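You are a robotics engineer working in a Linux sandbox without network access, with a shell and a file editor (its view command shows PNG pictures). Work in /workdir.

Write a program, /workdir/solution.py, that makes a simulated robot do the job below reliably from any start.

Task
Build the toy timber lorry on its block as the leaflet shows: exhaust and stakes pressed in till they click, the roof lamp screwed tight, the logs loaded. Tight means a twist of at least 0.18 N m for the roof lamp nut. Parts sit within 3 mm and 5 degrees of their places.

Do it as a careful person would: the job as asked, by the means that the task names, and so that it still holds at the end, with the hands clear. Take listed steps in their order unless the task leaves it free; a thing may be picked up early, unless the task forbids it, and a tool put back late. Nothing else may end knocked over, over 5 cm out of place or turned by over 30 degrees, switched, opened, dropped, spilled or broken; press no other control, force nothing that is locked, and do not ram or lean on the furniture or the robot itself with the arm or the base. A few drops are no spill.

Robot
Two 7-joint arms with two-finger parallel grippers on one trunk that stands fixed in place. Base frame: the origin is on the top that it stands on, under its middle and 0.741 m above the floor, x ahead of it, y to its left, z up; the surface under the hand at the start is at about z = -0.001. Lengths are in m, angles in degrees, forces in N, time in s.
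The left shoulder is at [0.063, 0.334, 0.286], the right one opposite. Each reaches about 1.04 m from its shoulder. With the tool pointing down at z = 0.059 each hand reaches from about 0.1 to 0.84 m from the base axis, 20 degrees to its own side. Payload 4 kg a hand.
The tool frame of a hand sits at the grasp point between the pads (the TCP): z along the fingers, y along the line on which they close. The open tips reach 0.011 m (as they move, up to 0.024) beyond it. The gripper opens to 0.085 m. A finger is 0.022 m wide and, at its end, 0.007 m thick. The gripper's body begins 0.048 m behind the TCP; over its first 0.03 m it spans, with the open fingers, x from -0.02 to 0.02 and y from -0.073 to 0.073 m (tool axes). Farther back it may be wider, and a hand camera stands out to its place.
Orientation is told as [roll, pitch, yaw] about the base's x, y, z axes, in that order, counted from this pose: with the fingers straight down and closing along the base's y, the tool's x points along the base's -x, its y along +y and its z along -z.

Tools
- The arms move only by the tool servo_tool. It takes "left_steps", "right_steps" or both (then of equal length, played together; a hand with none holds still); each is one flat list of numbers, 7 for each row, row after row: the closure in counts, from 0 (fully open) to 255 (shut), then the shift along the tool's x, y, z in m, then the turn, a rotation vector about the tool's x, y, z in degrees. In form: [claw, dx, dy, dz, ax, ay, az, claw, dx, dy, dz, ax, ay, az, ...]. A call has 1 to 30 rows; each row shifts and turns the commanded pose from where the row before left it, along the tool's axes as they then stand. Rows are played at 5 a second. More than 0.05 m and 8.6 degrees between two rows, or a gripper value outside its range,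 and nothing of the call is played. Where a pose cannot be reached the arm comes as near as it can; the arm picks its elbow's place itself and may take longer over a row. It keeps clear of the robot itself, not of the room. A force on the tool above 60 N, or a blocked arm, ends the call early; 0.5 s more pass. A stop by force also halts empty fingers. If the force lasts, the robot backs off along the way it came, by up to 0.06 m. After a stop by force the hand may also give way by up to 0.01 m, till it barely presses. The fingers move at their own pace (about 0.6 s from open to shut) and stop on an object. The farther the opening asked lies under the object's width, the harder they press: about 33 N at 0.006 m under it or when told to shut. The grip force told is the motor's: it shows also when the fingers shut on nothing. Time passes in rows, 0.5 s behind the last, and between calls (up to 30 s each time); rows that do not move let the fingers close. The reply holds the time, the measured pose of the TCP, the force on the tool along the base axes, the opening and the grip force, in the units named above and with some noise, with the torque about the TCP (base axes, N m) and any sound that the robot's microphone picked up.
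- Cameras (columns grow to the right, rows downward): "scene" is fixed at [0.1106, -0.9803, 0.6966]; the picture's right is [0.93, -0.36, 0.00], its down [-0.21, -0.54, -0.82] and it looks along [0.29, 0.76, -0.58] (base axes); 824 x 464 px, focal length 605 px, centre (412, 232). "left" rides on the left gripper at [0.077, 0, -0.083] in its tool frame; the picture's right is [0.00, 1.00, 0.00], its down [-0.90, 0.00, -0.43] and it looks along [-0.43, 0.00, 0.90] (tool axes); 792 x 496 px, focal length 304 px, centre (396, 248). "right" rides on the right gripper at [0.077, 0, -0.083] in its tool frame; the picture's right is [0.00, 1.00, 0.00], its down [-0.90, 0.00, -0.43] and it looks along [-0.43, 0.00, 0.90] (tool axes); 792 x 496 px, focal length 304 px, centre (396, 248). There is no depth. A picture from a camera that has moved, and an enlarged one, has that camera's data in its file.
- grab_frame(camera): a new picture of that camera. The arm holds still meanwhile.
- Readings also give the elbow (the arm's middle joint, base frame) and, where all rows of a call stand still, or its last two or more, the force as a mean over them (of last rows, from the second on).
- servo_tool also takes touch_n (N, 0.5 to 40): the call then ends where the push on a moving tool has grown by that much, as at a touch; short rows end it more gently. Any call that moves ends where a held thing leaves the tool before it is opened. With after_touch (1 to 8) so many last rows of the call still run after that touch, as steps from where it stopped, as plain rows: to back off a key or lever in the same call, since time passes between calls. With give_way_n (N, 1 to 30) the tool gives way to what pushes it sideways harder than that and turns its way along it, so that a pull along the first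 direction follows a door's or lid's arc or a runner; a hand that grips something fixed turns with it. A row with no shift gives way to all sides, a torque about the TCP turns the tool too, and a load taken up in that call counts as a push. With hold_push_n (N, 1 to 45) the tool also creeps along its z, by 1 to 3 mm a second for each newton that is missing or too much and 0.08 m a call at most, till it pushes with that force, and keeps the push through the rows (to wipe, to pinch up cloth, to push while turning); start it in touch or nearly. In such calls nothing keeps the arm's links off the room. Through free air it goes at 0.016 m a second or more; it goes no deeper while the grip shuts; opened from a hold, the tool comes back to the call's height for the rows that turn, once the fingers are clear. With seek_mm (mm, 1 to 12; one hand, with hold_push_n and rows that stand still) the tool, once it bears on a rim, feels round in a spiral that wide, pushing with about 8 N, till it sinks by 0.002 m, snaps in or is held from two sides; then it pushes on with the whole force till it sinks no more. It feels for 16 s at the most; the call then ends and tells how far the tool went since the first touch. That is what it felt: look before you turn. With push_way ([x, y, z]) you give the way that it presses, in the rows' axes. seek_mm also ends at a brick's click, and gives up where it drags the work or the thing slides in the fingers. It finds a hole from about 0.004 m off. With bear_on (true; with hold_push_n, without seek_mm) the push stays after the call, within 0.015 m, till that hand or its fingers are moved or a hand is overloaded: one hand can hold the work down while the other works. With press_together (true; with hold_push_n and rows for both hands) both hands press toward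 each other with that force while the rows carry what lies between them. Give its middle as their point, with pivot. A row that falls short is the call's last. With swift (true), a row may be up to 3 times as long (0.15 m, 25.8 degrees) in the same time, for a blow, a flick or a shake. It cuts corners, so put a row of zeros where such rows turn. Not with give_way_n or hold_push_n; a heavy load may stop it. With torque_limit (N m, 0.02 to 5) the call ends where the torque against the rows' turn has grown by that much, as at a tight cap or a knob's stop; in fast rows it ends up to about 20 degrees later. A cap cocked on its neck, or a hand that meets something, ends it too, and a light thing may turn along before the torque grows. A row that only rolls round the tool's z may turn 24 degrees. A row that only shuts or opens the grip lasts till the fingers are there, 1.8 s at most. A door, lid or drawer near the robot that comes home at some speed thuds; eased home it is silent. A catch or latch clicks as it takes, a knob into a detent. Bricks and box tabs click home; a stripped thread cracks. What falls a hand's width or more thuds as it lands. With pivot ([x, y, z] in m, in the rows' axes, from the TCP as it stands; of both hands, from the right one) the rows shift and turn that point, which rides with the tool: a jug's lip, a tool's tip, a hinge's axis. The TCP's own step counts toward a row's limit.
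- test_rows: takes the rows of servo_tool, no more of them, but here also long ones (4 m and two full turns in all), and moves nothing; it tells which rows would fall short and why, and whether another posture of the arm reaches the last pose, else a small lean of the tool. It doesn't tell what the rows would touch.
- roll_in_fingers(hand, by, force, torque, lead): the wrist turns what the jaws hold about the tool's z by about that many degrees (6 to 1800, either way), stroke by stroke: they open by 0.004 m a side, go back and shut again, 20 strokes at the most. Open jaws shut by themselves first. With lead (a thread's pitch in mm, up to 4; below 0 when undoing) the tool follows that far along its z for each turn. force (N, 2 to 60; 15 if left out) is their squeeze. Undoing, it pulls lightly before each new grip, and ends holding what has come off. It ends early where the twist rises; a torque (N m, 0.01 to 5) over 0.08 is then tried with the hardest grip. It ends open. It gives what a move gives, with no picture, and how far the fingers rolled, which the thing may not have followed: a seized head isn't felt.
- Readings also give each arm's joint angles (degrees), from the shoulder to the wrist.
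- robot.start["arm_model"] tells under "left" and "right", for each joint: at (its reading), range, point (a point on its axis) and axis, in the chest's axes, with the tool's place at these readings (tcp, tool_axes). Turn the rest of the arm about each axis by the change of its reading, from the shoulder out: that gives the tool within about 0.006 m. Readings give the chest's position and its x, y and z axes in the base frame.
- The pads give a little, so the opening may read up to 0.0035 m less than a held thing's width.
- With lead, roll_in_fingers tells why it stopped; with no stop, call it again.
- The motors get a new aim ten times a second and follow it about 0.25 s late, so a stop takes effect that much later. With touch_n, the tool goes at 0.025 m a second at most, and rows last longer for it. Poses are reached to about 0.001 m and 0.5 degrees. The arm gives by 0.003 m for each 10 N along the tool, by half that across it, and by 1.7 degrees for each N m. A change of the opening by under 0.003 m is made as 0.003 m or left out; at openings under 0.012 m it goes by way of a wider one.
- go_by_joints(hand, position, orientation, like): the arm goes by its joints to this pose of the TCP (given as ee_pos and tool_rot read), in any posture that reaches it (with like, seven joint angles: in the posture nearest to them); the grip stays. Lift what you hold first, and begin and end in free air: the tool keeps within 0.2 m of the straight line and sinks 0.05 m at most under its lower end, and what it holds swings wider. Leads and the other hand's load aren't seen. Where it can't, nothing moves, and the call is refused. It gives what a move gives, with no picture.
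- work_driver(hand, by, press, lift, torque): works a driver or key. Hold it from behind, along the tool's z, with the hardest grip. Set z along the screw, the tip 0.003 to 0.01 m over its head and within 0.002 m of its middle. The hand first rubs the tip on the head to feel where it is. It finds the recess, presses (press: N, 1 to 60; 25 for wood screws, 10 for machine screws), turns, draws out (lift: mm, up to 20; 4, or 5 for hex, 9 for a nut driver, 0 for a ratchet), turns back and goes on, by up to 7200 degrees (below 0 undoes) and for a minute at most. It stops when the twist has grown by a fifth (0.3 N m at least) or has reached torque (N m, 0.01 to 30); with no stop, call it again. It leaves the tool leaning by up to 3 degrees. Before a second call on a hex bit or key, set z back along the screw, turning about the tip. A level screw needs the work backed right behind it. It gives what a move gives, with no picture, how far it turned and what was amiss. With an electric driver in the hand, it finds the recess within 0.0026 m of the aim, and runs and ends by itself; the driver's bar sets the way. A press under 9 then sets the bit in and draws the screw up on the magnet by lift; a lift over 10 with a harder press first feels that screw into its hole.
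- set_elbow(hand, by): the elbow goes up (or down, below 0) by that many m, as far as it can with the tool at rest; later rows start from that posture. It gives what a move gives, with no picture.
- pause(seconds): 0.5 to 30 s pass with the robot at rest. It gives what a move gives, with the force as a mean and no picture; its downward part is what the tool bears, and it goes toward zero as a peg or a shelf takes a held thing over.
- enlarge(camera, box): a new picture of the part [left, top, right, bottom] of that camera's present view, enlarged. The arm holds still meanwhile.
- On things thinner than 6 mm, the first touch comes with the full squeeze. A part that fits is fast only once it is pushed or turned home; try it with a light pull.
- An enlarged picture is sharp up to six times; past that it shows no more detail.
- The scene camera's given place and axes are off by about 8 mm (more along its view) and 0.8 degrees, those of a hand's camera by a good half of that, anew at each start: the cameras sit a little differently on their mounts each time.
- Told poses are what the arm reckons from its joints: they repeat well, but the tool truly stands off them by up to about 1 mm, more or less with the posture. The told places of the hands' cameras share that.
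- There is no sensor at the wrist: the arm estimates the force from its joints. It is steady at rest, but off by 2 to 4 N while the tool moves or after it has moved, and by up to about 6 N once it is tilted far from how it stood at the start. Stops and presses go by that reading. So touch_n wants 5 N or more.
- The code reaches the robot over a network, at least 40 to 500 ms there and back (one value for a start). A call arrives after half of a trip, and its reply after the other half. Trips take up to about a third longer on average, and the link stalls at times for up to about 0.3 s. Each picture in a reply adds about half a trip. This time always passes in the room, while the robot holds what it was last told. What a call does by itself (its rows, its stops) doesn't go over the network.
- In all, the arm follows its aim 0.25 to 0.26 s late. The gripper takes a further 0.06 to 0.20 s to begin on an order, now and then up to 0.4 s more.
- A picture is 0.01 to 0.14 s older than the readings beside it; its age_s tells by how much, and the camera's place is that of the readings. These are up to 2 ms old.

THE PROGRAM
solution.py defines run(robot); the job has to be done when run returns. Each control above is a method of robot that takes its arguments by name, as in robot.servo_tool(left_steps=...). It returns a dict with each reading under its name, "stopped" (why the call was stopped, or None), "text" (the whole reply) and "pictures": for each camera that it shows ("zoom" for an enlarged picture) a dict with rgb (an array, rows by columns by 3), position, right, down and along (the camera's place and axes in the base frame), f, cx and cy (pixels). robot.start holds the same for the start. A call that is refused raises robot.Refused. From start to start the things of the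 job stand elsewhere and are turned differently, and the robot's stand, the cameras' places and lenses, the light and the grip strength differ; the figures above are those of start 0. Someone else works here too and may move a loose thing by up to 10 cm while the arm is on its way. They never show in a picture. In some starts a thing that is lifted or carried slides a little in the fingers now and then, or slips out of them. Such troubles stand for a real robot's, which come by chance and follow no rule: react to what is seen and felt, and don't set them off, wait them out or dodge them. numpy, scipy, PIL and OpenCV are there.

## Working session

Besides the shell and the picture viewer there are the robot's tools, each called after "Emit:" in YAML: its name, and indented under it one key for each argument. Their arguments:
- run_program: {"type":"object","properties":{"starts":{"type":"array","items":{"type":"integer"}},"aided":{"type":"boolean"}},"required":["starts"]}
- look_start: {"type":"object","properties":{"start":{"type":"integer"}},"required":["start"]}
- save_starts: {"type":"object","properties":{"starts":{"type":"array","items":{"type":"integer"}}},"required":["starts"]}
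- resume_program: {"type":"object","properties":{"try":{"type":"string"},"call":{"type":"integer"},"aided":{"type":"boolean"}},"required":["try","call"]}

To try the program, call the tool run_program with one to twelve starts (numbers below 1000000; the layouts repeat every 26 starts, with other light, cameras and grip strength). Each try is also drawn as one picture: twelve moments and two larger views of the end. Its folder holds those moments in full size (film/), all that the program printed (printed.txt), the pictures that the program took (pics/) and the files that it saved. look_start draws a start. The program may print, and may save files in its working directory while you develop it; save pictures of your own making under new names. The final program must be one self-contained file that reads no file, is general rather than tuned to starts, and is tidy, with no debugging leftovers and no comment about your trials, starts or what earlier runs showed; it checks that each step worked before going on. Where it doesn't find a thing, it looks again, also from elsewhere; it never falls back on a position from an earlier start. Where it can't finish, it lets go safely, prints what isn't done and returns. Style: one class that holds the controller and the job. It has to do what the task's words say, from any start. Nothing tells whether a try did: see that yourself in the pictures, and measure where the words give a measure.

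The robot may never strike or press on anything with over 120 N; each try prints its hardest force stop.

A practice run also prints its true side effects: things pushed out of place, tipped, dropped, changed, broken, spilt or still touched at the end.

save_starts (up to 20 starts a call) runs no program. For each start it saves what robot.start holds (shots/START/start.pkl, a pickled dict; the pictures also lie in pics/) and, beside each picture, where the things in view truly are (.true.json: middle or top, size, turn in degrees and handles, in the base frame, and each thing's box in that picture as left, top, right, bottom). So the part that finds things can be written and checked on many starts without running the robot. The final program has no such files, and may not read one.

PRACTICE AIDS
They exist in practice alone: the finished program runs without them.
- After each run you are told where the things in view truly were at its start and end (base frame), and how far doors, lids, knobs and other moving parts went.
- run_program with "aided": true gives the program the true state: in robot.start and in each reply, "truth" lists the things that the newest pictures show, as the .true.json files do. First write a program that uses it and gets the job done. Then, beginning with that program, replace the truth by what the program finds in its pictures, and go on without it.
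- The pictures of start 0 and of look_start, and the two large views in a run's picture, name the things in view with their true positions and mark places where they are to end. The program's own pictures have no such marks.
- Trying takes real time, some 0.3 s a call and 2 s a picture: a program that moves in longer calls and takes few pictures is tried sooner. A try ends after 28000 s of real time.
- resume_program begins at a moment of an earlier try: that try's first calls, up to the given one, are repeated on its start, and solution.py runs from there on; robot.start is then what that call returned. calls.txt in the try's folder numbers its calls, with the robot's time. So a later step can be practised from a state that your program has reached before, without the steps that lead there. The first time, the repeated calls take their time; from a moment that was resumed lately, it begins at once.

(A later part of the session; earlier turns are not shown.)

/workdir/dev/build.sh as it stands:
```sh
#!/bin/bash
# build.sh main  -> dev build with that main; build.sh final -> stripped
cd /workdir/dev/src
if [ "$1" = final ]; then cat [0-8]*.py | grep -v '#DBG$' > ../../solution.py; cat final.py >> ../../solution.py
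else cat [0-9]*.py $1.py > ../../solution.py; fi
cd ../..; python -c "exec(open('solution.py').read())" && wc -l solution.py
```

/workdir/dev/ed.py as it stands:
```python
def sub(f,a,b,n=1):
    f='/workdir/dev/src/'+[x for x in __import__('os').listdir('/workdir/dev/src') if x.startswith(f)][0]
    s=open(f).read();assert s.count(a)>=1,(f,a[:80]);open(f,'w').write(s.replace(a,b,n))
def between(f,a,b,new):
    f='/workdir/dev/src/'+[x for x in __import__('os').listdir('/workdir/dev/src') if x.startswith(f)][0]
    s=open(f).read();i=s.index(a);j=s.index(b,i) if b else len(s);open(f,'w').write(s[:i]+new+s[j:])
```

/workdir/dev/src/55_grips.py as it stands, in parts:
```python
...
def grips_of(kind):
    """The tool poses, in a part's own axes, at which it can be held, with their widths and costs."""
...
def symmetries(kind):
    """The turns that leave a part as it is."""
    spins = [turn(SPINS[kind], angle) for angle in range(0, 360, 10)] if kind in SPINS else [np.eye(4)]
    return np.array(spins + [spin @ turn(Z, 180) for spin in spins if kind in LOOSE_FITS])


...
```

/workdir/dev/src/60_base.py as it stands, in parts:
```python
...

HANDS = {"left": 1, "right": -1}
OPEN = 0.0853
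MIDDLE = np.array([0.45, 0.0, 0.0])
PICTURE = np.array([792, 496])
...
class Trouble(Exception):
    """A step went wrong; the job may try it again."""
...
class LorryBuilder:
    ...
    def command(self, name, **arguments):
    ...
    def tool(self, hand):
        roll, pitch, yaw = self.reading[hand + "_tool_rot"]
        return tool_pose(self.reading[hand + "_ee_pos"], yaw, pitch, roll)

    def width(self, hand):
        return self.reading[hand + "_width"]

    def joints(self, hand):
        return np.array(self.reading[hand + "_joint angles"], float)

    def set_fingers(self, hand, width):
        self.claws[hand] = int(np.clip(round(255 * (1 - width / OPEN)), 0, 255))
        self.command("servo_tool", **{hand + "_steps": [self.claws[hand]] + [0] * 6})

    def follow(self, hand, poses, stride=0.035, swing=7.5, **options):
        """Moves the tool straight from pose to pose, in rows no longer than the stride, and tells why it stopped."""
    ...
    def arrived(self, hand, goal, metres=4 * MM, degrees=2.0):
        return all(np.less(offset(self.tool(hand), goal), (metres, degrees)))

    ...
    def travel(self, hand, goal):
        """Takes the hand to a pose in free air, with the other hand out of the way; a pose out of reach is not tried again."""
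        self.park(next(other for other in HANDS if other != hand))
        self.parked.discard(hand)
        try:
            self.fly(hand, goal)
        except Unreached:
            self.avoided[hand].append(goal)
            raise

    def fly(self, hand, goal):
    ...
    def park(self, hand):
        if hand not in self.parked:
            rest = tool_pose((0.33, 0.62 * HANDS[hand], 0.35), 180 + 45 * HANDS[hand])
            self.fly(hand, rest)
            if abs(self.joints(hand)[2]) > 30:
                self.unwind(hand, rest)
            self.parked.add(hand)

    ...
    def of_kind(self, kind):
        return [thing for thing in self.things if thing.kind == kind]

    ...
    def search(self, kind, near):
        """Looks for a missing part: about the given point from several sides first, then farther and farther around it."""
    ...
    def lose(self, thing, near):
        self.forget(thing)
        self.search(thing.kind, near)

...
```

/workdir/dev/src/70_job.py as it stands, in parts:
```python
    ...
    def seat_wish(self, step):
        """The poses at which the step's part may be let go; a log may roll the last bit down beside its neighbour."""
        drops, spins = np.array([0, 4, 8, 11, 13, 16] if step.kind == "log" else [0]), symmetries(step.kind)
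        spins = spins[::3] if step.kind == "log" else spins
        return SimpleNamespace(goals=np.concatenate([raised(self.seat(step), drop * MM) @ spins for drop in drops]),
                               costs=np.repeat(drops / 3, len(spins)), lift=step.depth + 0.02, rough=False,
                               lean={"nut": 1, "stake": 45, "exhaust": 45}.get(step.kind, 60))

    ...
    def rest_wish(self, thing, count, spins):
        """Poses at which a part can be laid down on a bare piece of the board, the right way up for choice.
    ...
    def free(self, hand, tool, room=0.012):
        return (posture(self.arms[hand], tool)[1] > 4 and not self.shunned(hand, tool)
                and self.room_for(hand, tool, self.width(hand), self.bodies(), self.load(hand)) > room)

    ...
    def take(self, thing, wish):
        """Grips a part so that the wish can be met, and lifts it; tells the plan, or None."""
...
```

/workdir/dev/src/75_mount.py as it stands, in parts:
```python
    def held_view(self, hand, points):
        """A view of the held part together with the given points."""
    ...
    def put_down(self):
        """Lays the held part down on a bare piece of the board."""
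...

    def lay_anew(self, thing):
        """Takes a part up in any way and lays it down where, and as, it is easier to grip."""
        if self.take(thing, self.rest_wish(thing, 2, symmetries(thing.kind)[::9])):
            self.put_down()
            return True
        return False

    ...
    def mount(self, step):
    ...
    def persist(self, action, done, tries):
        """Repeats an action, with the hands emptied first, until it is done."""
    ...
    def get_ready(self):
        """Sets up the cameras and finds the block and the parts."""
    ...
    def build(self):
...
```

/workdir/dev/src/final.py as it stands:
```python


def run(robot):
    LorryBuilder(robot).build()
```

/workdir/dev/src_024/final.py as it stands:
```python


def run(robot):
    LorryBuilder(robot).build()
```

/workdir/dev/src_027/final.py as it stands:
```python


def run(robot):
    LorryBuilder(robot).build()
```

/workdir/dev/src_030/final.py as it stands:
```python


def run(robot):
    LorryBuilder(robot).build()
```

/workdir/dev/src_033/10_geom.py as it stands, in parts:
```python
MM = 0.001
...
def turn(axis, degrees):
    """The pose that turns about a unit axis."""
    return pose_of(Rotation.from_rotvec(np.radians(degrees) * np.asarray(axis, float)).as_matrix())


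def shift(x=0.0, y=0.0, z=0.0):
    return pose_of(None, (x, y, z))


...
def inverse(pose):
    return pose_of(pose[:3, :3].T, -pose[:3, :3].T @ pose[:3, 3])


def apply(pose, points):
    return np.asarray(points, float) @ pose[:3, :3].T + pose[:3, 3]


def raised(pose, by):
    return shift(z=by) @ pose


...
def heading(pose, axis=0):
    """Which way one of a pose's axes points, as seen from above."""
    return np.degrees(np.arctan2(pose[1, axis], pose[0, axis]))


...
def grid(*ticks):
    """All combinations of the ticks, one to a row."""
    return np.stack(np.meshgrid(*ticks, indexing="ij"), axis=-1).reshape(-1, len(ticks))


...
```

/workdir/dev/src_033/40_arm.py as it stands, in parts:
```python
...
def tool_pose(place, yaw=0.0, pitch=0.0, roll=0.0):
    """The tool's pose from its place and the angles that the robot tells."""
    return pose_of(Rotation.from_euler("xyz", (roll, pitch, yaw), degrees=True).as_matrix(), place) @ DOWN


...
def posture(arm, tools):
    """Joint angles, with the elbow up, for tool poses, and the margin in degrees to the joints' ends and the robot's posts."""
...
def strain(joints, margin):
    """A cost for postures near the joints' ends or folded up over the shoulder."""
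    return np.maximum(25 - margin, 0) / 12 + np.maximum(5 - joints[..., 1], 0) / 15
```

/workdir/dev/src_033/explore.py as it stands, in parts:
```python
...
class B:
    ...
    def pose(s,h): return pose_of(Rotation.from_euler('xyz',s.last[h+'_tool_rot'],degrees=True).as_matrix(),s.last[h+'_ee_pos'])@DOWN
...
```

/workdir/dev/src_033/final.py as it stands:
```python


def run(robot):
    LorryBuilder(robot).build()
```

View /workdir/dev/m.png

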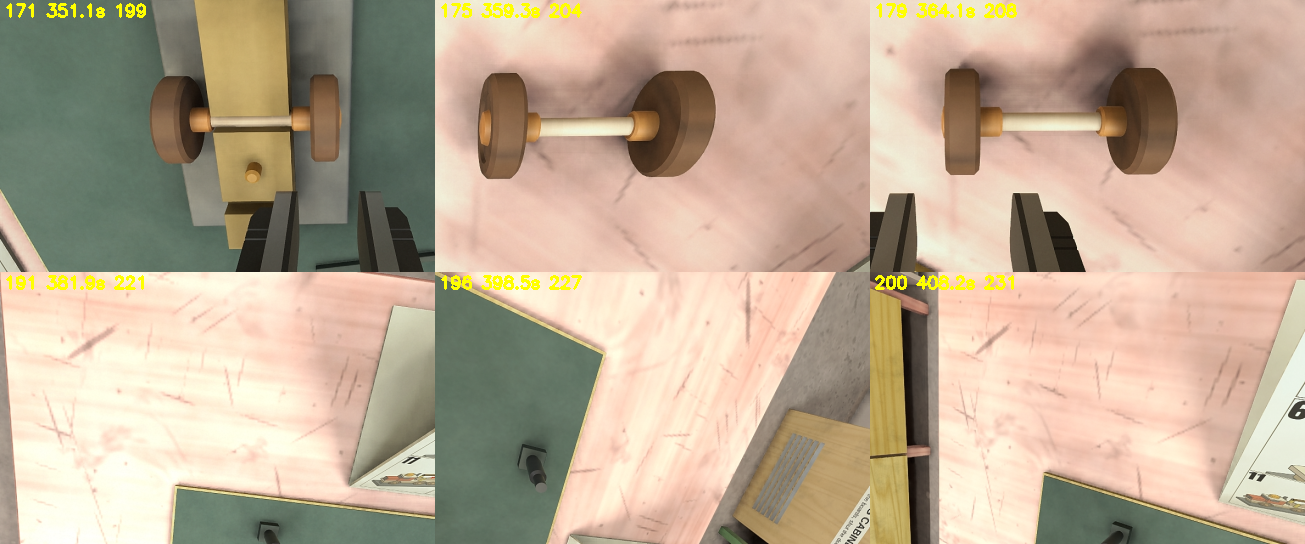

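```bash
cd /workdir/dev; cat t49.py | head -40; python t49.py 2>&1 | tail -70
```

```text
# real drops: where picked, where dropped, where found
import glob,re,numpy as np
num=lambda s:[float(x) for x in re.findall(r'-?\d+\.?\d*',s)]
for f in sorted(glob.glob('../runs/0[23]*/log.txt')):
    L=open(f).read().splitlines()
    for i,l in enumerate(L):
        if 'DROPPED' in l and not any('FORCED' in x for x in L[max(0,i-5):i]):
            kind=re.search(r'DROPPED (.*) \[',l).group(1);at=np.array(num(l[l.rindex('['):]))*1e3
            pk=[x for x in L[:i] if ' pick ' in x][-1];pk=np.array(num(pk[pk.index('pick'):])[:3])
            j=next((k for k in range(i,len(L)) if 'TROUBLE' in L[k]),len(L)-1);rf=[x for x in L[i:j] if 'refit' in x]
            fd=np.array(num(rf[-1][rf[-1].index('('):])[:3]) if rf and 'slipped' in L[j] else np.full(3,np.nan)
            print(f[8:-8],'%-10s'%kind,'carried %4.0f up %3.0f'%(np.linalg.norm((at-pk)[:2]),at[2]-pk[2]),'went',(fd-at)[:2].round(),'dir',((at-pk)[:2]/max(np.linalg.norm((at-pk)[:2]),1)).round(1),'thud' if any('thud' in x for x in L[i-2:j]) else '')
021_start2 stake      carried  120 up  76 went [ -3. 195.] dir [0.6 0.8] 
021_start4 stake      carried   54 up  51 went [  6. -14.] dir [0.1 1. ] 
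023_start4 wheel set  carried  193 up 104 went [-56.  31.] dir [ 0.5 -0.9] 
025_start21 exhaust    carried  199 up  71 went [14. 52.] dir [-0. -1.] 
025_start21 exhaust    carried  101 up 107 went [-36. -58.] dir [-0. -1.] thud
025_start21 stake      carried   55 up  60 went [ 28. -10.] dir [0.3 0.9] 
025_start25 wheel set  carried  379 up  91 went [-84. -82.] dir [-0. -1.] 
025_start4 deck       carried    1 up  41 went [ 1. -6.] dir [-0.2 -0.8] 
025_start4 deck       carried   82 up 125 went [-22. -40.] dir [0.7 0.7] 
025_start4 log        carried    0 up  16 went [-1.  4.] dir [-0.1  0.4] 
027_start31 wheel set  carried  296 up  65 went [-29.  68.] dir [ 0.5 -0.9] 
027_start31 bonnet     carried    1 up  55 went [6. 8.] dir [ 0.1 -1. ] 
027_start31 bonnet     carried  164 up  60 went [-29. -18.] dir [ 0.1 -1. ] 
028_start32 log        carried    2 up  40 went [75.  9.] dir [0.2 1. ] 
028_start32 log        carried   77 up  64 went [ -1. -25.] dir [0.1 1. ] 
028_start36 cab        carried  347 up 166 went [33. 46.] dir [-0.5 -0.9] thud
028_start39 wheel set  carried    1 up  16 went [-11.  40.] dir [0.9 0.4] 
028_start41 log        carried    1 up  40 went [-2. -1.] dir [ 0.8 -0.5] 
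029_start47 cab        carried    1 up  39 went [ 8. -4.] dir [-0.7  0.4] 
029_start48 underframe carried    1 up  38 went [ 1. -6.] dir [0.2 0.8] 
029_start49 wheel set  carried    0 up  40 went [-7. 23.] dir [-0.2 -0.4] 
029_start49 stake      carried  185 up  89 went [109. 127.] dir [0.1 1. ] 
029_start50 wheel set  carried    1 up  41 went [-60.   3.] dir [-0.5  0.5] 
029_start50 log        carried    0 up  17 went [-6. -1.] dir [0.5 0. ] 
029_start52 bonnet     carried  117 up  55 went [-39.  27.] dir [ 0.9 -0.5] 
029_start53 wheel set  carried  224 up 101 went [nan nan] dir [ 0.5 -0.9] 
030_start58 bonnet     carried   98 up 104 went [ 8. 29.] dir [-0.7 -0.7] 
031_start60 wheel set  carried    1 up  40 went [  1. -36.] dir [ 0.4 -0.5] 
031_start62 log        carried  159 up  91 went [ -1. -43.] dir [-0.3  1. ] 
031_start62 log        carried  141 up  80 went [ 17. -12.] dir [0.2 1. ] 
031_start62 log        carried    1 up  10 went [-1.  0.] dir [0.9 0.5] 
031_start65 stake      carried  108 up  93 went [ -9. -18.] dir [0.5 0.9] thud
032_start67 underframe carried   50 up  65 went [39. 21.] dir [-0.8 -0.5] 
032_start67 wheel set  carried   87 up  45 went [nan nan] dir [ 0.8 -0.6] thud
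032_start69 log        carried  248 up 156 went [-235.   16.] dir [0.5 0.8] thud
033_start71 underframe carried    1 up  18 went [ 1. -5.] dir [0.5 0.8] 
033_start71 stake      carried   41 up  51 went [-10.  -1.] dir [1.  0.2] 
033_start72 wheel set  carried    1 up  40 went [ 6. 24.] dir [-0.5  0.9] 
033_start72 wheel set  carried  262 up 119 went [-1. -5.] dir [-0.5 -0.9] 
033_start72 bonnet     carried   26 up  54 went [-6. 23.] dir [ 0.2 -1. ] 
033_start72 log        carried    1 up  40 went [-6.  0.] dir [ 0.6 -0.3] 
033_start74 exhaust    carried  224 up  48 went [  0. -17.] dir [ 0.1 -1. ] 
033_start74 log        carried  126 up  78 went [-36.  49.] dir [-0.5  0.9] 
033_start76 stake      carried   82 up  57 went [ -9. -10.] dir [0.7 0.7] 
033_start80 wheel set  carried   98 up 104 went [-28.  29.] dir [ 0.5 -0.9] 
033_start81 wheel set  carried    1 up  39 went [-15.  20.] dir [0.3 0.6] 
033_start81 deck       carried    1 up  40 went [ -5. -19.] dir [-0.1  0.7] 
```

```bash
cd /workdir; grep -n -B8 -A3 "DROPPED wheel" runs/032_start67/log.txt | cut -c1-220; grep -n -B8 -A3 "DROPPED wheel" runs/029_start53/log.txt | cut -c1-220; cat > solution.py <<'E'
def run(robot):
    r=robot.start
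    print(r['clock'],r.get('stopped'),r['left_ee_pos'],r['left_tool_rot'],r['left_width'],r['right_ee_pos'],r['right_tool_rot'],r['right_width'])
    for i in range(12):
        r=robot.grab_frame(camera='left')
        print(r.get('clock'),[(t['centre'],t['yaw'],t['tilt']) for t in r['truth'] if 'wheel' in t['name']])
        if i>3: robot.pause(seconds=0.5)
E
```

```text
89-[165 345s c40] === STEP wheel set [-0.082  0.     0.045]
90-[165 345s c40] plan wheel set right 5.0 grip (0.0 37.9 36.5 | 180.0 0.0 180.0) pick (172.1 425.2 58.8 | 171.0 31.6 -64.3) put (368.6 -38.9 83.7 | -180.0 -0.3 96.0) 27
91-[169 352s c41] refit wheel set (191.5 459.0 22.8 | 7.7 -0.0 120.5) share 0.78 new 0.83 rating 0.88 [(98, 0)] err [-0.5 -1.   0.8] yaw -179 tilt 8
92-[169 352s c41] plan wheel set right 5.0 grip (0.0 37.9 36.5 | 180.0 0.0 180.0) pick (172.2 426.4 59.2 | 171.1 29.7 -63.9) put (368.6 -38.9 83.7 | -180.0 -0.3 96.0) 27
93-[173 358s c41] refit wheel set (191.3 459.8 22.1 | 7.5 -0.0 120.3) share 0.80 new 0.83 rating 0.98 [(180, 0)] err [-0.7 -0.2  0.1] yaw -180 tilt 8
94-[173 358s c41] plan wheel set right 4.9 grip (0.0 37.9 36.5 | 180.0 0.0 180.0) pick (171.7 427.2 58.4 | 171.3 29.7 -64.0) put (368.6 -38.9 83.7 | -180.0 -0.3 96.0) 27
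95-[177 366s c41] gripped wheel set width 13.9 of 13.3 off (0.6 0.1 0.6 | 0.0 0.1 0.2) 31.6
96-[180 370s c41]   > servo_tool | stopped in row 6 (right hand): the held thing left the tool
97:[180 370s c41] DROPPED wheel set [0.243 0.377 0.103]
98-[181 372s c41]   HEARD ['heard: thud, thud']
99-[255 601s c85] TROUBLE the wheel set is nowhere to be seen 
100-[259 612s c87] found wheel set (326.2 9.5 69.6 | -3.8 -7.8 96.7) False err [1.2 0.5 3.6] yaw -178 tilt 0
64-[112 234s c36] plan wheel set right 1.7 grip (0.0 37.9 36.5 | 180.0 0.0 180.0) pick (222.7 203.7 51.9 | -180.0 0.0 84.0) put (336.3 12.3 82.5 | -179.6 0.1 -88.2) 27
65-[116 238s c36] refit wheel set (184.8 207.7 15.2 | 0.0 0.0 84.0) share 0.83 new 0.83 rating 1.08 [(192, 0)] 
66-[116 238s c36] plan wheel set right 1.6 grip (0.0 37.9 36.5 | 180.0 0.0 180.0) pick (222.5 203.7 51.7 | -180.0 0.0 84.0) put (336.3 12.3 82.5 | -179.6 0.1 -88.2) 27
67-[120 245s c36] gripped wheel set width 14.1 of 13.3 off (0.3 0.3 -0.2 | -0.3 0.2 0.1) 37.1
68-[126 256s c36] in hand wheel set (4.1 -0.7 13.6 | -2.4 -11.8 3.1) 0.62
69-[126 256s c36] lorry (-1.4 -0.6 1.0 | -0.9 -0.2 0.1) 0.91
70-[126 256s c36] host underframe (-0.1 0.1 30.0 | 0.0 0.0 -0.1)
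71-[128 259s c37]   > servo_tool | stopped in row 5 (right hand): the held thing left the tool
72:[128 259s c37] DROPPED wheel set [0.336 0.011 0.153]
73-[176 390s c66] found wheel set (366.8 -86.8 72.6 | -0.4 -4.2 94.3) False 
74-[180 398s c66] refit wheel set (382.8 -85.2 76.7 | -0.0 0.0 92.1) share 0.41 new 0.41 rating 0.60 [(-25, 0)] 
75-[197 457s c75] TROUBLE the wheel set is nowhere to be seen 
```

Emit:
resume_program:
  try: "034_start104"
  call: 186
  aided: true

```text
start 104: the program ran to its end; ended at 387 s after 20 calls; force stops 0; side effects: tlorry axle0 on the floor; picture: runs/035_start104/film.png
truly, at the start (base frame, m): building block middle [0.346, -0.104, 0.029], turned 91.0 degrees; lorry underframe middle [0.488, -0.075, 0.059], turned -82.0 degrees; lorry wheel set middle [0.607, 0.366, 0.022], turned 43.0 degrees; lorry wheel set middle [0.18, 0.099, 0.028], turned -56.0 degrees; lorry wheel set middle [0.403, 0.329, 0.028], turned -8.0 degrees; lorry deck middle [0.197, -0.305, 0.01], turned 88.0 degrees; lorry bonnet middle [0.142, 0.196, 0.013], turned -77.0 degrees; lorry cab middle [0.308, 0.321, 0.036], turned -63.0 degrees; toy log middle [0.398, -0.34, 0.017], turned -82.0 degrees; toy log middle [0.56, -0.275, 0.017], turned 78.0 degrees; toy log middle [0.407, -0.486, 0.017], turned -83.0 degrees; roof lamp nut middle [0.375, 0.144, 0.021], turned -66.0 degrees; yellow log stake middle [0.316, -0.286, 0.036], turned -82.0 degrees; yellow log stake middle [0.322, -0.329, 0.036], turned -82.0 degrees; yellow log stake middle [0.328, -0.373, 0.036], turned -82.0 degrees; yellow log stake middle [0.334, -0.416, 0.036], turned -82.0 degrees
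truly, at the end (base frame, m): building block middle [0.346, -0.104, 0.029], turned 91.0 degrees; lorry underframe middle [0.346, -0.104, 0.089], turned 90.0 degrees; lorry wheel set middle [0.345, -0.175, 0.054], turned -90.0 degrees; lorry wheel set middle [0.346, -0.074, 0.054], turned -90.0 degrees; lorry deck middle [0.197, -0.305, 0.01], turned 88.0 degrees; lorry bonnet middle [0.142, 0.196, 0.013], turned -77.0 degrees; lorry cab middle [0.308, 0.321, 0.036], turned -63.0 degrees; toy log middle [0.398, -0.34, 0.017], turned -82.0 degrees; toy log middle [0.56, -0.275, 0.017], turned 78.0 degrees; toy log middle [0.407, -0.486, 0.017], turned -83.0 degrees; roof lamp nut middle [0.375, 0.144, 0.021], turned -66.0 degrees; yellow log stake middle [0.316, -0.286, 0.036], turned -82.0 degrees; yellow log stake middle [0.322, -0.329, 0.036], turned -82.0 degrees; yellow log stake middle [0.328, -0.373, 0.036], turned -82.0 degrees; yellow log stake middle [0.334, -0.416, 0.036], turned -82.0 degrees; exhaust stack middle [0.463, 0.225, 0.049], turned -82.0 degrees
375.2 stopped in row 6 (left hand): the held thing left the tool; the commanded pose is now the measured one [0.5703, 0.3156, 0.1059] [-0.2, 0.2, -157.1] 0.0 [0.33, -0.6197, 0.3501] [-0.1, -0.2, 135.0] 0.0792
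None [([0.677, 0.361, 0.022], -149.0, 161), ([0.345, -0.175, 0.054], -90.0, 45), ([0.346, -0.074, 0.054], -90.0, 15)]
None [([0.697, 0.373, 0.022], -149.0, 141), ([0.345, -0.175, 0.054], -90.0, 45), ([0.346, -0.074, 0.054], -90.0, 15)]
None [([0.717, 0.384, 0.022], 29.0, 85), ([0.345, -0.175, 0.054], -90.0, 45), ([0.346, -0.074, 0.054], -90.0, 15)]
None [([0.748, 0.393, 0.003], 28.0, 29), ([0.345, -0.175, 0.054], -90.0, 45), ([0.346, -0.074, 0.054], -90.0, 15)]
None [([0.795, 0.406, -0.278], -39.0, 90), ([0.345, -0.175, 0.054], -90.0, 45), ([0.346, -0.074, 0.054], -90.0, 15)]
None [([0.827, 0.498, -0.718], 169.0, 16), ([0.345, -0.175, 0.054], -90.0, 45), ([0.346, -0.074, 0.054], -90.0, 15)]
None [([0.827, 0.498, -0.718], 169.0, 16), ([0.345, -0.175, 0.054], -90.0, 45), ([0.346, -0.074, 0.054], -90.0, 15)]
None [([0.827, 0.498, -0.718], 169.0, 16), ([0.345, -0.175, 0.054], -90.0, 45), ([0.346, -0.074, 0.054], -90.0, 15)]
None [([0.827, 0.498, -0.718], 169.0, 16), ([0.345, -0.175, 0.054], -90.0, 45), ([0.346, -0.074, 0.054], -90.0, 15)]
None [([0.827, 0.498, -0.718], 169.0, 16), ([0.345, -0.175, 0.054], -90.0, 45), ([0.346, -0.074, 0.054], -90.0, 15)]
None [([0.827, 0.498, -0.718], 169.0, 16), ([0.345, -0.175, 0.054], -90.0, 45), ([0.346, -0.074, 0.054], -90.0, 15)]
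None [([0.827, 0.498, -0.718], 169.0, 16), ([0.345, -0.175, 0.054], -90.0, 45), ([0.346, -0.074, 0.054], -90.0, 15)]
```

```bash
cd /workdir/dev/src; cat drop.py; ls; grep -n "=== STEP" ../../runs/033_start73/log.txt | head -8; grep -n "board (" ../../runs/033_start7[37]/log.txt
```

```text
class Dropper(Dev):
    def __init__(s,robot):
        super().__init__(robot)
        s.rng=np.random.default_rng(int(abs(robot.start['left_ee_pos'][0])*1e4))
        s.todrop=set(s.rng.choice(16,NDROP,replace=False).tolist())|set(ALSO);s.log('WILL DROP',sorted(s.todrop))
    def follow(s,hand,poses,*a,**k):
        i=sum(bool(st.part) for st in s.steps)
        if s.held and s.held.hand==hand and i in s.todrop and len(poses)>3 and not a and not k:
            s.todrop.discard(i);n=s.rng.integers(2,len(poses))
            super().follow(hand,poses[:n]);s.log('FORCED DROP',s.held.kind,pp(s.tool(hand)@s.held.in_hand))
            s.set_fingers(hand,s.held.width+.006);s.set_fingers(hand,0)
            return 'the held thing left the tool'
        return super().follow(hand,poses,*a,**k)
NDROP,ALSO=2,[10]
def run(robot):
    b=Dropper(robot)
    try: b.build()
    except Exception:
        import traceback;b.log(traceback.format_exc());print('CRASH')
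    finally: pickle.dump(list(b.truth.values()),open('truth.pkl','wb'))
00_head.py
10_geom.py
20_parts.py
30_fit.py
40_arm.py
50_board.py
55_grips.py
60_base.py
70_job.py
75_mount.py
90_dev.py
drop.py
drop2.py
e1.py
e2.py
e3.py
e4.py
e5.py
e6.py
exp.py
explore.py
final.py
main.py
rec.py
30:[50 166s c33] === STEP underframe [0.   0.   0.03]
45:[84 223s c35] === STEP wheel set [0.072 0.    0.045]
61:[119 290s c38] === STEP wheel set [-0.03   0.     0.045]
77:[149 340s c40] === STEP wheel set [-0.082  0.     0.045]
92:[184 408s c42] === STEP deck [0.    0.    0.052]
112:[221 470s c44] === STEP exhaust [ 0.009 -0.019  0.054]
136:[264 549s c45] === STEP bonnet [0.096 0.    0.064]
156:[302 622s c48] === STEP cab [0.045 0.    0.064]
../../runs/033_start73/log.txt:10:[42 118s c4] board (367.4 -129.4 1.9 | 0.0 -0.0 -78.4) 0.8771494845491853 leaflet (-3.5 193.1 -4.6 | 60.4 0.0 1.2) 0.9956776600951328
../../runs/033_start77/log.txt:10:[44 114s c4] board (355.0 -34.8 8.8 | -0.0 -0.0 -101.5) 0.8966203000866013 leaflet (-3.3 181.6 -5.6 | 59.8 -0.0 -0.1) 0.9198535772017075
```

```bash
cd /workdir/dev/src; cat > e7.py <<'E'

def run(robot):
    b=Dev(robot)
    try:
        b.get_ready()
        b.persist(lambda:b.mount(b.steps[0]),lambda:b.steps[0].part,5)
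        for kind,si in (('wheel set',1),('log',13)):
          for speed,h in ((0.04,0.06),(0.08,0.06),(0.15,0.06),(0.04,0.11),(0.08,0.11),(0.15,0.11)):
            def once():
                thing=min(b.of_kind(kind),key=lambda t:np.linalg.norm(t.pose[:3,3]-apply(b.board,(0,0.11,0))))
                plan=b.take(thing,b.seat_wish(b.steps[si]))
                if not plan: raise Trouble('no plan')
                hand=plan.hand;best=None
                for yaw in ((0,180) if kind=='wheel set' else (90,270)):
                    c=apply(b.tool(hand)@thing.in_hand,np.zeros(3))
                    t=tool_pose((0,0,0),heading(b.board)+yaw+(0 if kind=='wheel set' else 0))
                    t[:3,3]=apply(b.board,(-0.16,0.105,h+thing.shape.high[2]))-t[:3,:3]@thing.in_hand[:3,3]
                    m=posture(b.arms[hand],t)[1]
                    if best is None or m>best[0]: best=(m,t)
                t=best[1];b.travel(hand,t)
                d=t[:3,:3].T@b.board[:3,0]*speed/5
                rows=[[255,*d,0,0,0]]*2+[[170,*d,0,0,0]]*3
                b.command('servo_tool',**{hand+'_steps':np.ravel(rows).tolist()});b.aims[hand]=b.tool(hand);b.claws[hand]=170
                b.held=None
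                tr=[]
                for i in range(4):
                    r=robot.grab_frame(camera='scene');p=robot.pause(seconds=0.5)
                    c=[apply(inverse(b.board),x['centre']) for x in r['truth'] if NAMES.get(x['name'])==kind]
                    c=[x for x in c if abs(x[1]-0.105)<0.07 and -0.2<x[0]<0.25]
                    tr.append([(x[:2]*1e3).round().tolist() for x in c])
                print(kind,speed,h,'released at x~%.0f'%(-160+speed*450),tr)
                b.follow(hand,[raised(b.tool(hand),0.05)]);b.set_fingers(hand,0.06)
                done.append(1)
                b.lose(thing,b.tool(hand)[:3,3])
            done=[]
            b.persist(once,lambda:done,3)
    except Exception:
        import traceback;print(traceback.format_exc())
E
../build.sh e7
```

```text
2245 solution.py
```

Emit:
run_program:
  starts: [73]
  aided: true

```text
start 73: the program ran to its end; ended at 982 s after 544 calls; force stops 0; side effects: none; picture: runs/036_start73/film.png
truly, at the start (base frame, m): building block middle [0.352, -0.133, 0.021], turned -78.0 degrees; lorry underframe middle [0.469, -0.108, 0.051], turned -78.0 degrees; lorry wheel set middle [0.235, 0.036, 0.025], turned -78.0 degrees; lorry wheel set middle [0.117, -0.012, 0.015], turned -99.0 degrees; lorry wheel set middle [0.34, 0.092, 0.025], turned 36.0 degrees; lorry deck middle [0.247, -0.154, 0.012], turned -78.0 degrees; lorry bonnet middle [0.273, 0.261, 0.016], turned 18.0 degrees; lorry cab middle [0.525, 0.206, 0.019], turned -21.0 degrees; toy log middle [0.422, -0.482, 0.01], turned -168.0 degrees; toy log middle [0.536, -0.295, 0.01], turned 86.0 degrees; toy log middle [0.277, -0.411, 0.01], turned 92.0 degrees; roof lamp nut middle [0.399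, 0.247, 0.014], turned -49.0 degrees; yellow log stake middle [0.311, -0.33, 0.029], turned -78.0 degrees; yellow log stake middle [0.32, -0.373, 0.029], turned -78.0 degrees; yellow log stake middle [0.328, -0.416, 0.029], turned -78.0 degrees; yellow log stake middle [0.337, -0.459, 0.029], turned -78.0 degrees
truly, at the end (base frame, m): building block middle [0.352, -0.133, 0.021], turned -78.0 degrees; lorry underframe middle [0.352, -0.132, 0.081], turned -78.0 degrees; lorry wheel set middle [0.235, 0.036, 0.025], turned -78.0 degrees; lorry wheel set middle [0.117, -0.012, 0.015], turned -99.0 degrees; lorry wheel set middle [0.45, -0.072, 0.024], turned -85.0 degrees; lorry deck middle [0.247, -0.154, 0.012], turned -78.0 degrees; lorry bonnet middle [0.273, 0.261, 0.016], turned 18.0 degrees; lorry cab middle [0.525, 0.206, 0.019], turned -21.0 degrees; toy log middle [0.422, -0.482, 0.01], turned -168.0 degrees; toy log middle [0.459, -0.038, 0.01], turned -168.0 degrees; toy log middle [0.277, -0.411, 0.01], turned 92.0 degrees; roof lamp nut middle [0.399, 0.247, 0.014], turned -49.0 degrees; yellow log stake middle [0.311, -0.33, 0.029], turned -78.0 degrees; yellow log stake middle [0.32, -0.373, 0.029], turned -78.0 degrees; yellow log stake middle [0.328, -0.416, 0.029], turned -78.0 degrees; yellow log stake middle [0.337, -0.459, 0.029], turned -78.0 degrees
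wheel set 0.04 0.06 released at x~-142 [[[-135.0, 111.0]], [[-135.0, 111.0]], [[-135.0, 111.0]], [[-135.0, 111.0]]]
wheel set 0.08 0.06 released at x~-124 [[[-100.0, 110.0]], [[-100.0, 110.0]], [[-100.0, 110.0]], [[-100.0, 110.0]]]
wheel set 0.15 0.06 released at x~-92 [[[-40.0, 112.0]], [[-40.0, 112.0]], [[-40.0, 112.0]], [[-40.0, 112.0]]]
wheel set 0.04 0.11 released at x~-142 [[[-134.0, 97.0]], [[-134.0, 97.0]], [[-134.0, 97.0]], [[-134.0, 97.0]]]
wheel set 0.08 0.11 released at x~-124 [[[-103.0, 94.0]], [[-103.0, 94.0]], [[-103.0, 94.0]], [[-103.0, 94.0]]]
wheel set 0.15 0.11 released at x~-92 [[[-43.0, 92.0]], [[-43.0, 92.0]], [[-43.0, 92.0]], [[-43.0, 92.0]]]
log 0.04 0.06 released at x~-142 [[[-140.0, 112.0]], [[-140.0, 112.0]], [[-140.0, 112.0]], [[-140.0, 112.0]]]
log 0.08 0.06 released at x~-124 [[[-108.0, 104.0]], [[-108.0, 104.0]], [[-108.0, 104.0]], [[-108.0, 104.0]]]
log 0.15 0.06 released at x~-92 [[[-76.0, 104.0]], [[-76.0, 104.0]], [[-76.0, 104.0]], [[-76.0, 104.0]]]
log 0.04 0.11 released at x~-142 [[[-134.0, 106.0]], [[-134.0, 106.0]], [[-134.0, 106.0]], [[-134.0, 106.0]]]
log 0.08 0.11 released at x~-124 [[[-111.0, 107.0]], [[-111.0, 107.0]], [[-111.0, 107.0]], [[-111.0, 107.0]]]
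log 0.15 0.11 released at x~-92 [[[-71.0, 108.0]], [[-71.0, 108.0]], [[-71.0, 108.0]], [[-71.0, 108.0]]]
```

```bash
cd /workdir/dev; cat > t54.py <<'E'
import glob,re,numpy as np,collections
from scipy.spatial.transform import Rotation as R
num=lambda s:[float(x) for x in re.findall(r'-?\d+\.?\d*',s)]
G=collections.Counter();D=collections.Counter();out=collections.defaultdict(list);per=collections.Counter()
for f in sorted(glob.glob('../runs/0[23]*/log.txt')):
    if f[8:11] in('020','036'):continue
    L=open(f).read().splitlines();nd=0
    for i,l in enumerate(L):
        m=re.search(r'gripped (.*) width',l)
        if m:G[m.group(1)]+=1
        if 'DROPPED' in l and not any('FORCED' in x for x in L[max(0,i-5):i]): D[re.search(r'DROPPED (.*) \[',l).group(1)]+=1;nd+=1
        m=re.search(r'in hand (.*) \((.*)\) (.*)',l)
        if m:
            v=num(m.group(2));k=m.group(1)
            c=np.array([0,0,36.5]) if k=='wheel set' else np.array([0,0,19.]) 
            d=np.array(v[:3])+R.from_euler('xyz',v[3:],degrees=True).apply(c)-c
            if np.linalg.norm(d)>3.2 and float(m.group(3))>0.55 and not any('down' in x for x in L[i-3:i]): out[k].append('%s:%.0f,%.0f'%(f[9:11]+'_'+f[17:-8],d[0],d[2]))
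    per[nd]+=1
for k in G: print(k,G[k],D[k],' '.join(out[k]))
print(per)
E
python t54.py
```

```text
underframe 96 3 24_11:-0,3 25_4:-0,3 28_31:-1,3 30_53:0,5 31_63:0,5
wheel set 305 13 21_4:-0,4 24_11:-0,8 25_2:-0,7 25_21:0,3 25_25:0,4 27_31:2,6 28_31:0,5 28_36:1,6 29_53:-3,13 30_53:-0,4 31_62:-0,4 31_63:0,4 33_72:0,4 33_74:-0,3 33_81:-0,5
deck 118 3 28_36:-1,4 28_39:0,4
exhaust 92 3 21_0:-3,4 21_2:-2,2
bonnet 118 5 21_0:0,5 31_61:-0,5 33_73:-0,11 33_74:4,16
cab 101 2 31_60:-1,3
nut 111 0 21_0:1,-3
stake 359 7 21_0:-3,3 21_4:-4,5 21_4:-3,3 23_4:-3,3 23_4:-3,4 23_4:-4,4 23_4:-3,3 23_4:-3,4
log 254 11 25_20:-1,3 25_24:-1,-5 29_46:2,-6 29_46:3,-1 30_56:5,-0 33_71:2,-3 33_80:1,-3
Counter({0: 61, 1: 17, 2: 7, 3: 4, 4: 1})
```

```bash
cd /workdir; cat > dev/r1.py <<'E'
import numpy as np
from scipy.spatial.transform import Rotation as R
SPEED,DIR,SPIN=0.05,-98,0
def run(robot):
    r=robot.start
    T=R.from_euler('xyz',r['left_tool_rot'],degrees=True).as_matrix()@np.diag([-1,1,-1.])
    d=T.T@np.array([np.cos(np.radians(DIR)),np.sin(np.radians(DIR)),0.1])*SPEED/5
    print(r['clock'],r['left_ee_pos'],r['left_tool_rot'],r['left_width'])
    r=robot.servo_tool(left_steps=[255,*d.tolist(),0,0,SPIN]*int(min(30,0.2/SPEED*5)))
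    print(r['clock'],r.get('stopped'),r['left_ee_pos'],r['left_width'])
    for i in range(4):
        r=robot.grab_frame(camera='left')
        print([(t['centre'],t['yaw'],t['tilt']) for t in r['truth'] if 'wheel' in t['name'] and t['centre'][1]>0.1])
        if i>1: robot.pause(seconds=0.5)
E
cp dev/r1.py solution.py
```

```text
(no output)
```

Emit:
resume_program:
  try: "034_start104"
  call: 185
  aided: true

```text
start 104: the program ran to its end; ended at 379 s after 7 calls; force stops 0; side effects: tlorry axle0 on the floor; picture: runs/037_start104/film.png
truly, at the start (base frame, m): building block middle [0.346, -0.104, 0.029], turned 91.0 degrees; lorry underframe middle [0.488, -0.075, 0.059], turned -82.0 degrees; lorry wheel set middle [0.607, 0.366, 0.022], turned 43.0 degrees; lorry wheel set middle [0.18, 0.099, 0.028], turned -56.0 degrees; lorry wheel set middle [0.403, 0.329, 0.028], turned -8.0 degrees; lorry deck middle [0.197, -0.305, 0.01], turned 88.0 degrees; lorry bonnet middle [0.142, 0.196, 0.013], turned -77.0 degrees; lorry cab middle [0.308, 0.321, 0.036], turned -63.0 degrees; toy log middle [0.398, -0.34, 0.017], turned -82.0 degrees; toy log middle [0.56, -0.275, 0.017], turned 78.0 degrees; toy log middle [0.407, -0.486, 0.017], turned -83.0 degrees; roof lamp nut middle [0.375, 0.144, 0.021], turned -66.0 degrees; yellow log stake middle [0.316, -0.286, 0.036], turned -82.0 degrees; yellow log stake middle [0.322, -0.329, 0.036], turned -82.0 degrees; yellow log stake middle [0.328, -0.373, 0.036], turned -82.0 degrees; yellow log stake middle [0.334, -0.416, 0.036], turned -82.0 degrees
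truly, at the end (base frame, m): building block middle [0.346, -0.104, 0.029], turned 91.0 degrees; lorry underframe middle [0.346, -0.104, 0.089], turned 90.0 degrees; lorry wheel set middle [1.525, 0.494, -0.718], turned -131.0 degrees; lorry wheel set middle [0.345, -0.175, 0.054], turned -90.0 degrees; lorry wheel set middle [0.346, -0.074, 0.054], turned -90.0 degrees; lorry deck middle [0.197, -0.305, 0.01], turned 88.0 degrees; lorry bonnet middle [0.142, 0.196, 0.013], turned -77.0 degrees; lorry cab middle [0.308, 0.321, 0.036], turned -63.0 degrees; toy log middle [0.398, -0.34, 0.017], turned -82.0 degrees; toy log middle [0.56, -0.275, 0.017], turned 78.0 degrees; toy log middle [0.407, -0.486, 0.017], turned -83.0 degrees; roof lamp nut middle [0.375, 0.144, 0.021], turned -66.0 degrees; yellow log stake middle [0.316, -0.286, 0.036], turned -82.0 degrees; yellow log stake middle [0.322, -0.329, 0.036], turned -82.0 degrees; yellow log stake middle [0.328, -0.373, 0.036], turned -82.0 degrees; yellow log stake middle [0.334, -0.416, 0.036], turned -82.0 degrees
373.4 [0.5821, 0.3934, 0.0989] [0.0, 0.2, -137.6] 0.014
375.4 stopped in row 8 (left hand): the held thing left the tool; the commanded pose is now the measured one [0.5717, 0.3167, 0.1071] 0.0
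[([0.668, 0.371, 0.022], -138.0, 157)]
[([0.689, 0.391, 0.022], -138.0, 130)]
[([0.71, 0.409, 0.022], 42.0, 62)]
[([1.543, 0.508, -0.711], -130.0, 9)]
```

```bash
cd /workdir; sed 's/^SPEED,DIR,SPIN=.*/SPEED,DIR,SPIN=0.05,42,0/' dev/r1.py > solution.py
```

```text
(no output)
```

Emit:
resume_program:
  try: "034_start104"
  call: 185
  aided: true

```text
start 104: the program ran to its end; ended at 381 s after 7 calls; force stops 0; side effects: tlorry axle0 is still touched; picture: runs/038_start104/film.png
truly, at the start (base frame, m): building block middle [0.346, -0.104, 0.029], turned 91.0 degrees; lorry underframe middle [0.488, -0.075, 0.059], turned -82.0 degrees; lorry wheel set middle [0.607, 0.366, 0.022], turned 43.0 degrees; lorry wheel set middle [0.18, 0.099, 0.028], turned -56.0 degrees; lorry wheel set middle [0.403, 0.329, 0.028], turned -8.0 degrees; lorry deck middle [0.197, -0.305, 0.01], turned 88.0 degrees; lorry bonnet middle [0.142, 0.196, 0.013], turned -77.0 degrees; lorry cab middle [0.308, 0.321, 0.036], turned -63.0 degrees; toy log middle [0.398, -0.34, 0.017], turned -82.0 degrees; toy log middle [0.56, -0.275, 0.017], turned 78.0 degrees; toy log middle [0.407, -0.486, 0.017], turned -83.0 degrees; roof lamp nut middle [0.375, 0.144, 0.021], turned -66.0 degrees; yellow log stake middle [0.316, -0.286, 0.036], turned -82.0 degrees; yellow log stake middle [0.322, -0.329, 0.036], turned -82.0 degrees; yellow log stake middle [0.328, -0.373, 0.036], turned -82.0 degrees; yellow log stake middle [0.334, -0.416, 0.036], turned -82.0 degrees
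truly, at the end (base frame, m): building block middle [0.346, -0.104, 0.029], turned 91.0 degrees; lorry underframe middle [0.346, -0.104, 0.089], turned 90.0 degrees; lorry wheel set middle [0.756, 0.499, 0.081], turned 43.0 degrees; lorry wheel set middle [0.345, -0.175, 0.054], turned -90.0 degrees; lorry wheel set middle [0.346, -0.074, 0.054], turned -90.0 degrees; lorry deck middle [0.197, -0.305, 0.01], turned 88.0 degrees; lorry bonnet middle [0.142, 0.196, 0.013], turned -77.0 degrees; lorry cab middle [0.308, 0.321, 0.036], turned -63.0 degrees; toy log middle [0.398, -0.34, 0.017], turned -82.0 degrees; toy log middle [0.56, -0.275, 0.017], turned 78.0 degrees; toy log middle [0.407, -0.486, 0.017], turned -83.0 degrees; roof lamp nut middle [0.375, 0.144, 0.021], turned -66.0 degrees; yellow log stake middle [0.316, -0.286, 0.036], turned -82.0 degrees; yellow log stake middle [0.322, -0.329, 0.036], turned -82.0 degrees; yellow log stake middle [0.328, -0.373, 0.036], turned -82.0 degrees; yellow log stake middle [0.334, -0.416, 0.036], turned -82.0 degrees
373.4 [0.5821, 0.3934, 0.0989] [0.0, 0.2, -137.6] 0.014
378.2 None [0.7312, 0.5274, 0.1185] 0.014
[([0.756, 0.499, 0.081], 43.0, 79)]
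[([0.756, 0.499, 0.081], 43.0, 79)]
[([0.756, 0.499, 0.081], 43.0, 79)]
[([0.756, 0.499, 0.081], 43.0, 79)]
```

```bash
cd /workdir; sed 's/left_steps=\[255,/left_steps=[220,/; s/^    T=R/    r=robot.servo_tool(left_steps=[220,0,0,0,0,0,0]);print(r["left_grip_force"])\n    T=R/' dev/r1.py > solution.py
```

```text
(no output)
```

Emit:
resume_program:
  try: "034_start104"
  call: 185
  aided: true

```text
start 104: the program ran to its end; ended at 382 s after 8 calls; force stops 0; side effects: tlorry axle0 is still touched; picture: runs/039_start104/film.png
truly, at the start (base frame, m): building block middle [0.346, -0.104, 0.029], turned 91.0 degrees; lorry underframe middle [0.488, -0.075, 0.059], turned -82.0 degrees; lorry wheel set middle [0.607, 0.366, 0.022], turned 43.0 degrees; lorry wheel set middle [0.18, 0.099, 0.028], turned -56.0 degrees; lorry wheel set middle [0.403, 0.329, 0.028], turned -8.0 degrees; lorry deck middle [0.197, -0.305, 0.01], turned 88.0 degrees; lorry bonnet middle [0.142, 0.196, 0.013], turned -77.0 degrees; lorry cab middle [0.308, 0.321, 0.036], turned -63.0 degrees; toy log middle [0.398, -0.34, 0.017], turned -82.0 degrees; toy log middle [0.56, -0.275, 0.017], turned 78.0 degrees; toy log middle [0.407, -0.486, 0.017], turned -83.0 degrees; roof lamp nut middle [0.375, 0.144, 0.021], turned -66.0 degrees; yellow log stake middle [0.316, -0.286, 0.036], turned -82.0 degrees; yellow log stake middle [0.322, -0.329, 0.036], turned -82.0 degrees; yellow log stake middle [0.328, -0.373, 0.036], turned -82.0 degrees; yellow log stake middle [0.334, -0.416, 0.036], turned -82.0 degrees
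truly, at the end (base frame, m): building block middle [0.346, -0.104, 0.029], turned 91.0 degrees; lorry underframe middle [0.346, -0.104, 0.089], turned 90.0 degrees; lorry wheel set middle [0.58, 0.167, 0.082], turned 43.0 degrees; lorry wheel set middle [0.345, -0.175, 0.054], turned -90.0 degrees; lorry wheel set middle [0.346, -0.074, 0.054], turned -90.0 degrees; lorry deck middle [0.197, -0.305, 0.01], turned 88.0 degrees; lorry bonnet middle [0.142, 0.196, 0.013], turned -77.0 degrees; lorry cab middle [0.308, 0.321, 0.036], turned -63.0 degrees; toy log middle [0.398, -0.34, 0.017], turned -82.0 degrees; toy log middle [0.56, -0.275, 0.017], turned 78.0 degrees; toy log middle [0.407, -0.486, 0.017], turned -83.0 degrees; roof lamp nut middle [0.375, 0.144, 0.021], turned -66.0 degrees; yellow log stake middle [0.316, -0.286, 0.036], turned -82.0 degrees; yellow log stake middle [0.322, -0.329, 0.036], turned -82.0 degrees; yellow log stake middle [0.328, -0.373, 0.036], turned -82.0 degrees; yellow log stake middle [0.334, -0.416, 0.036], turned -82.0 degrees
22.9
374.7 [0.5819, 0.3935, 0.0985] [-0.1, 0.1, -137.6] 0.014
379.3 None [0.5544, 0.1951, 0.1184] 0.014
[([0.58, 0.167, 0.082], 42.0, 79)]
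[([0.58, 0.167, 0.082], 42.0, 79)]
[([0.58, 0.167, 0.082], 43.0, 79)]
[([0.58, 0.167, 0.082], 42.0, 79)]
```

```bash
cd /workdir
cd dev; cat > /tmp/e3.py <<'E'
from ed import *
sub('60','HANDS = {"left": 1, "right": -1}\n','HANDS = {"left": 1, "right": -1}\nOTHER = {"left": "right", "right": "left"}\n')
sub('60','self.park(next(other for other in HANDS if other != hand))','self.park(OTHER[hand])')
sub('75','''    def lay_anew(self, thing):
        """Takes a part up in any way and lays it down where, and as, it is easier to grip."""
        if self.take(thing, self.rest_wish(thing, 2, symmetries(thing.kind)[::9])):
            self.put_down()
''','''    def meeting(self, grips):
        """A pose in free air for the held part, with its top toward the other hand, that both hands reach with their grips."""
        facing = turn(X, 90 * HANDS[self.held.hand])
        places = grid((0.35, 0.45, 0.55), (-0.1, 0, 0.1), (0.18, 0.24, 0.3, 0.38), (-20, 0, 20), range(0, 360, 30))
        poses = np.array([shift(x, y, z) @ turn(Z, yaw) @ facing @ turn(Z, spin) for x, y, z, yaw, spin in places])
        tools = [(hand, poses @ grip @ shift(z=-back)) for hand, grip in grips.items() for back in (0, 0.1)]
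        costs = 10 * poses[:, 2, 3] + sum(strain(*posture(self.arms[hand], tool)) for hand, tool in tools)
        for i in np.argsort(costs):
            if all(self.free(hand, tool[i], 0.025) for hand, tool in tools):
                return poses[i]
        raise Trouble("there is no room for the hands to meet")

    def turn_over(self):
        """Passes a part that is held from its underside to the other hand, which takes it from the top."""
        thing, giver, taker = self.held, self.held.hand, OTHER[self.held.hand]
        taken = inverse(thing.in_hand)
        grip = min((grip for grip in grips_of(thing.kind).poses if grip[2, 2] < -0.99 and abs(grip[0, 3] - taken[0, 3]) > 0.05),
                   key=lambda grip: abs(grip[0, 3]))
        self.travel(giver, self.meeting({giver: taken, taker: grip}) @ taken)
        self.held_view(giver, np.zeros((0, 3)))
        tool = self.tool(giver) @ thing.in_hand @ grip
        self.set_fingers(taker, OPEN)
        self.parked.discard(taker)
        self.fly(taker, tool @ shift(z=-0.1))
        self.follow(taker, [tool @ shift(z=-0.02), tool], 5 * MM, touch_n=10)
        if self.arrived(taker, tool):
            self.set_fingers(taker, 0)
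            thing.hand = taker if abs(self.width(taker) - thing.width) < 5 * MM else giver
        thing.in_hand = inverse(self.tool(thing.hand)) @ self.tool(giver) @ thing.in_hand
        idle = OTHER[thing.hand]
        self.set_fingers(idle, OPEN)
        self.follow(idle, [self.tool(idle) @ shift(z=-0.1)], 0.012)

    def lay_anew(self, thing):
        """Takes a part up in any way and lays it down where, and as, it is easier to grip."""
        if self.take(thing, self.rest_wish(thing, 2, symmetries(thing.kind)[::9])):
            if thing.kind == "deck" and thing.pose[2, 2] < 0:
                self.turn_over()
            self.put_down()
''')
sub('75','''        if self.arrived(taker, tool):
''','''        self.log("meet", giver, pp(self.tool(giver)), pp(tool), pp(inverse(tool) @ self.tool(taker)), self.joints(giver), self.joints(taker))  #DBG
        if self.arrived(taker, tool):
''')
sub('75','''        idle = OTHER[thing.hand]
''','''        self.log("passed", thing.hand, self.width(taker), self.reading["left_contact_force"], self.reading["right_contact_force"]); self.robot.grab_frame(camera="scene")  #DBG
        idle = OTHER[thing.hand]
''')
E
PYTHONPATH=. python /tmp/e3.py; cat > src/e8.py <<'E'

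def run(robot):
    b=Dev(robot)
    b.steps=b.steps[:5]
    try: b.build()
    except Exception:
        import traceback;b.log(traceback.format_exc());print('CRASH')
E
./build.sh e8
```

```text
2252 solution.py
```

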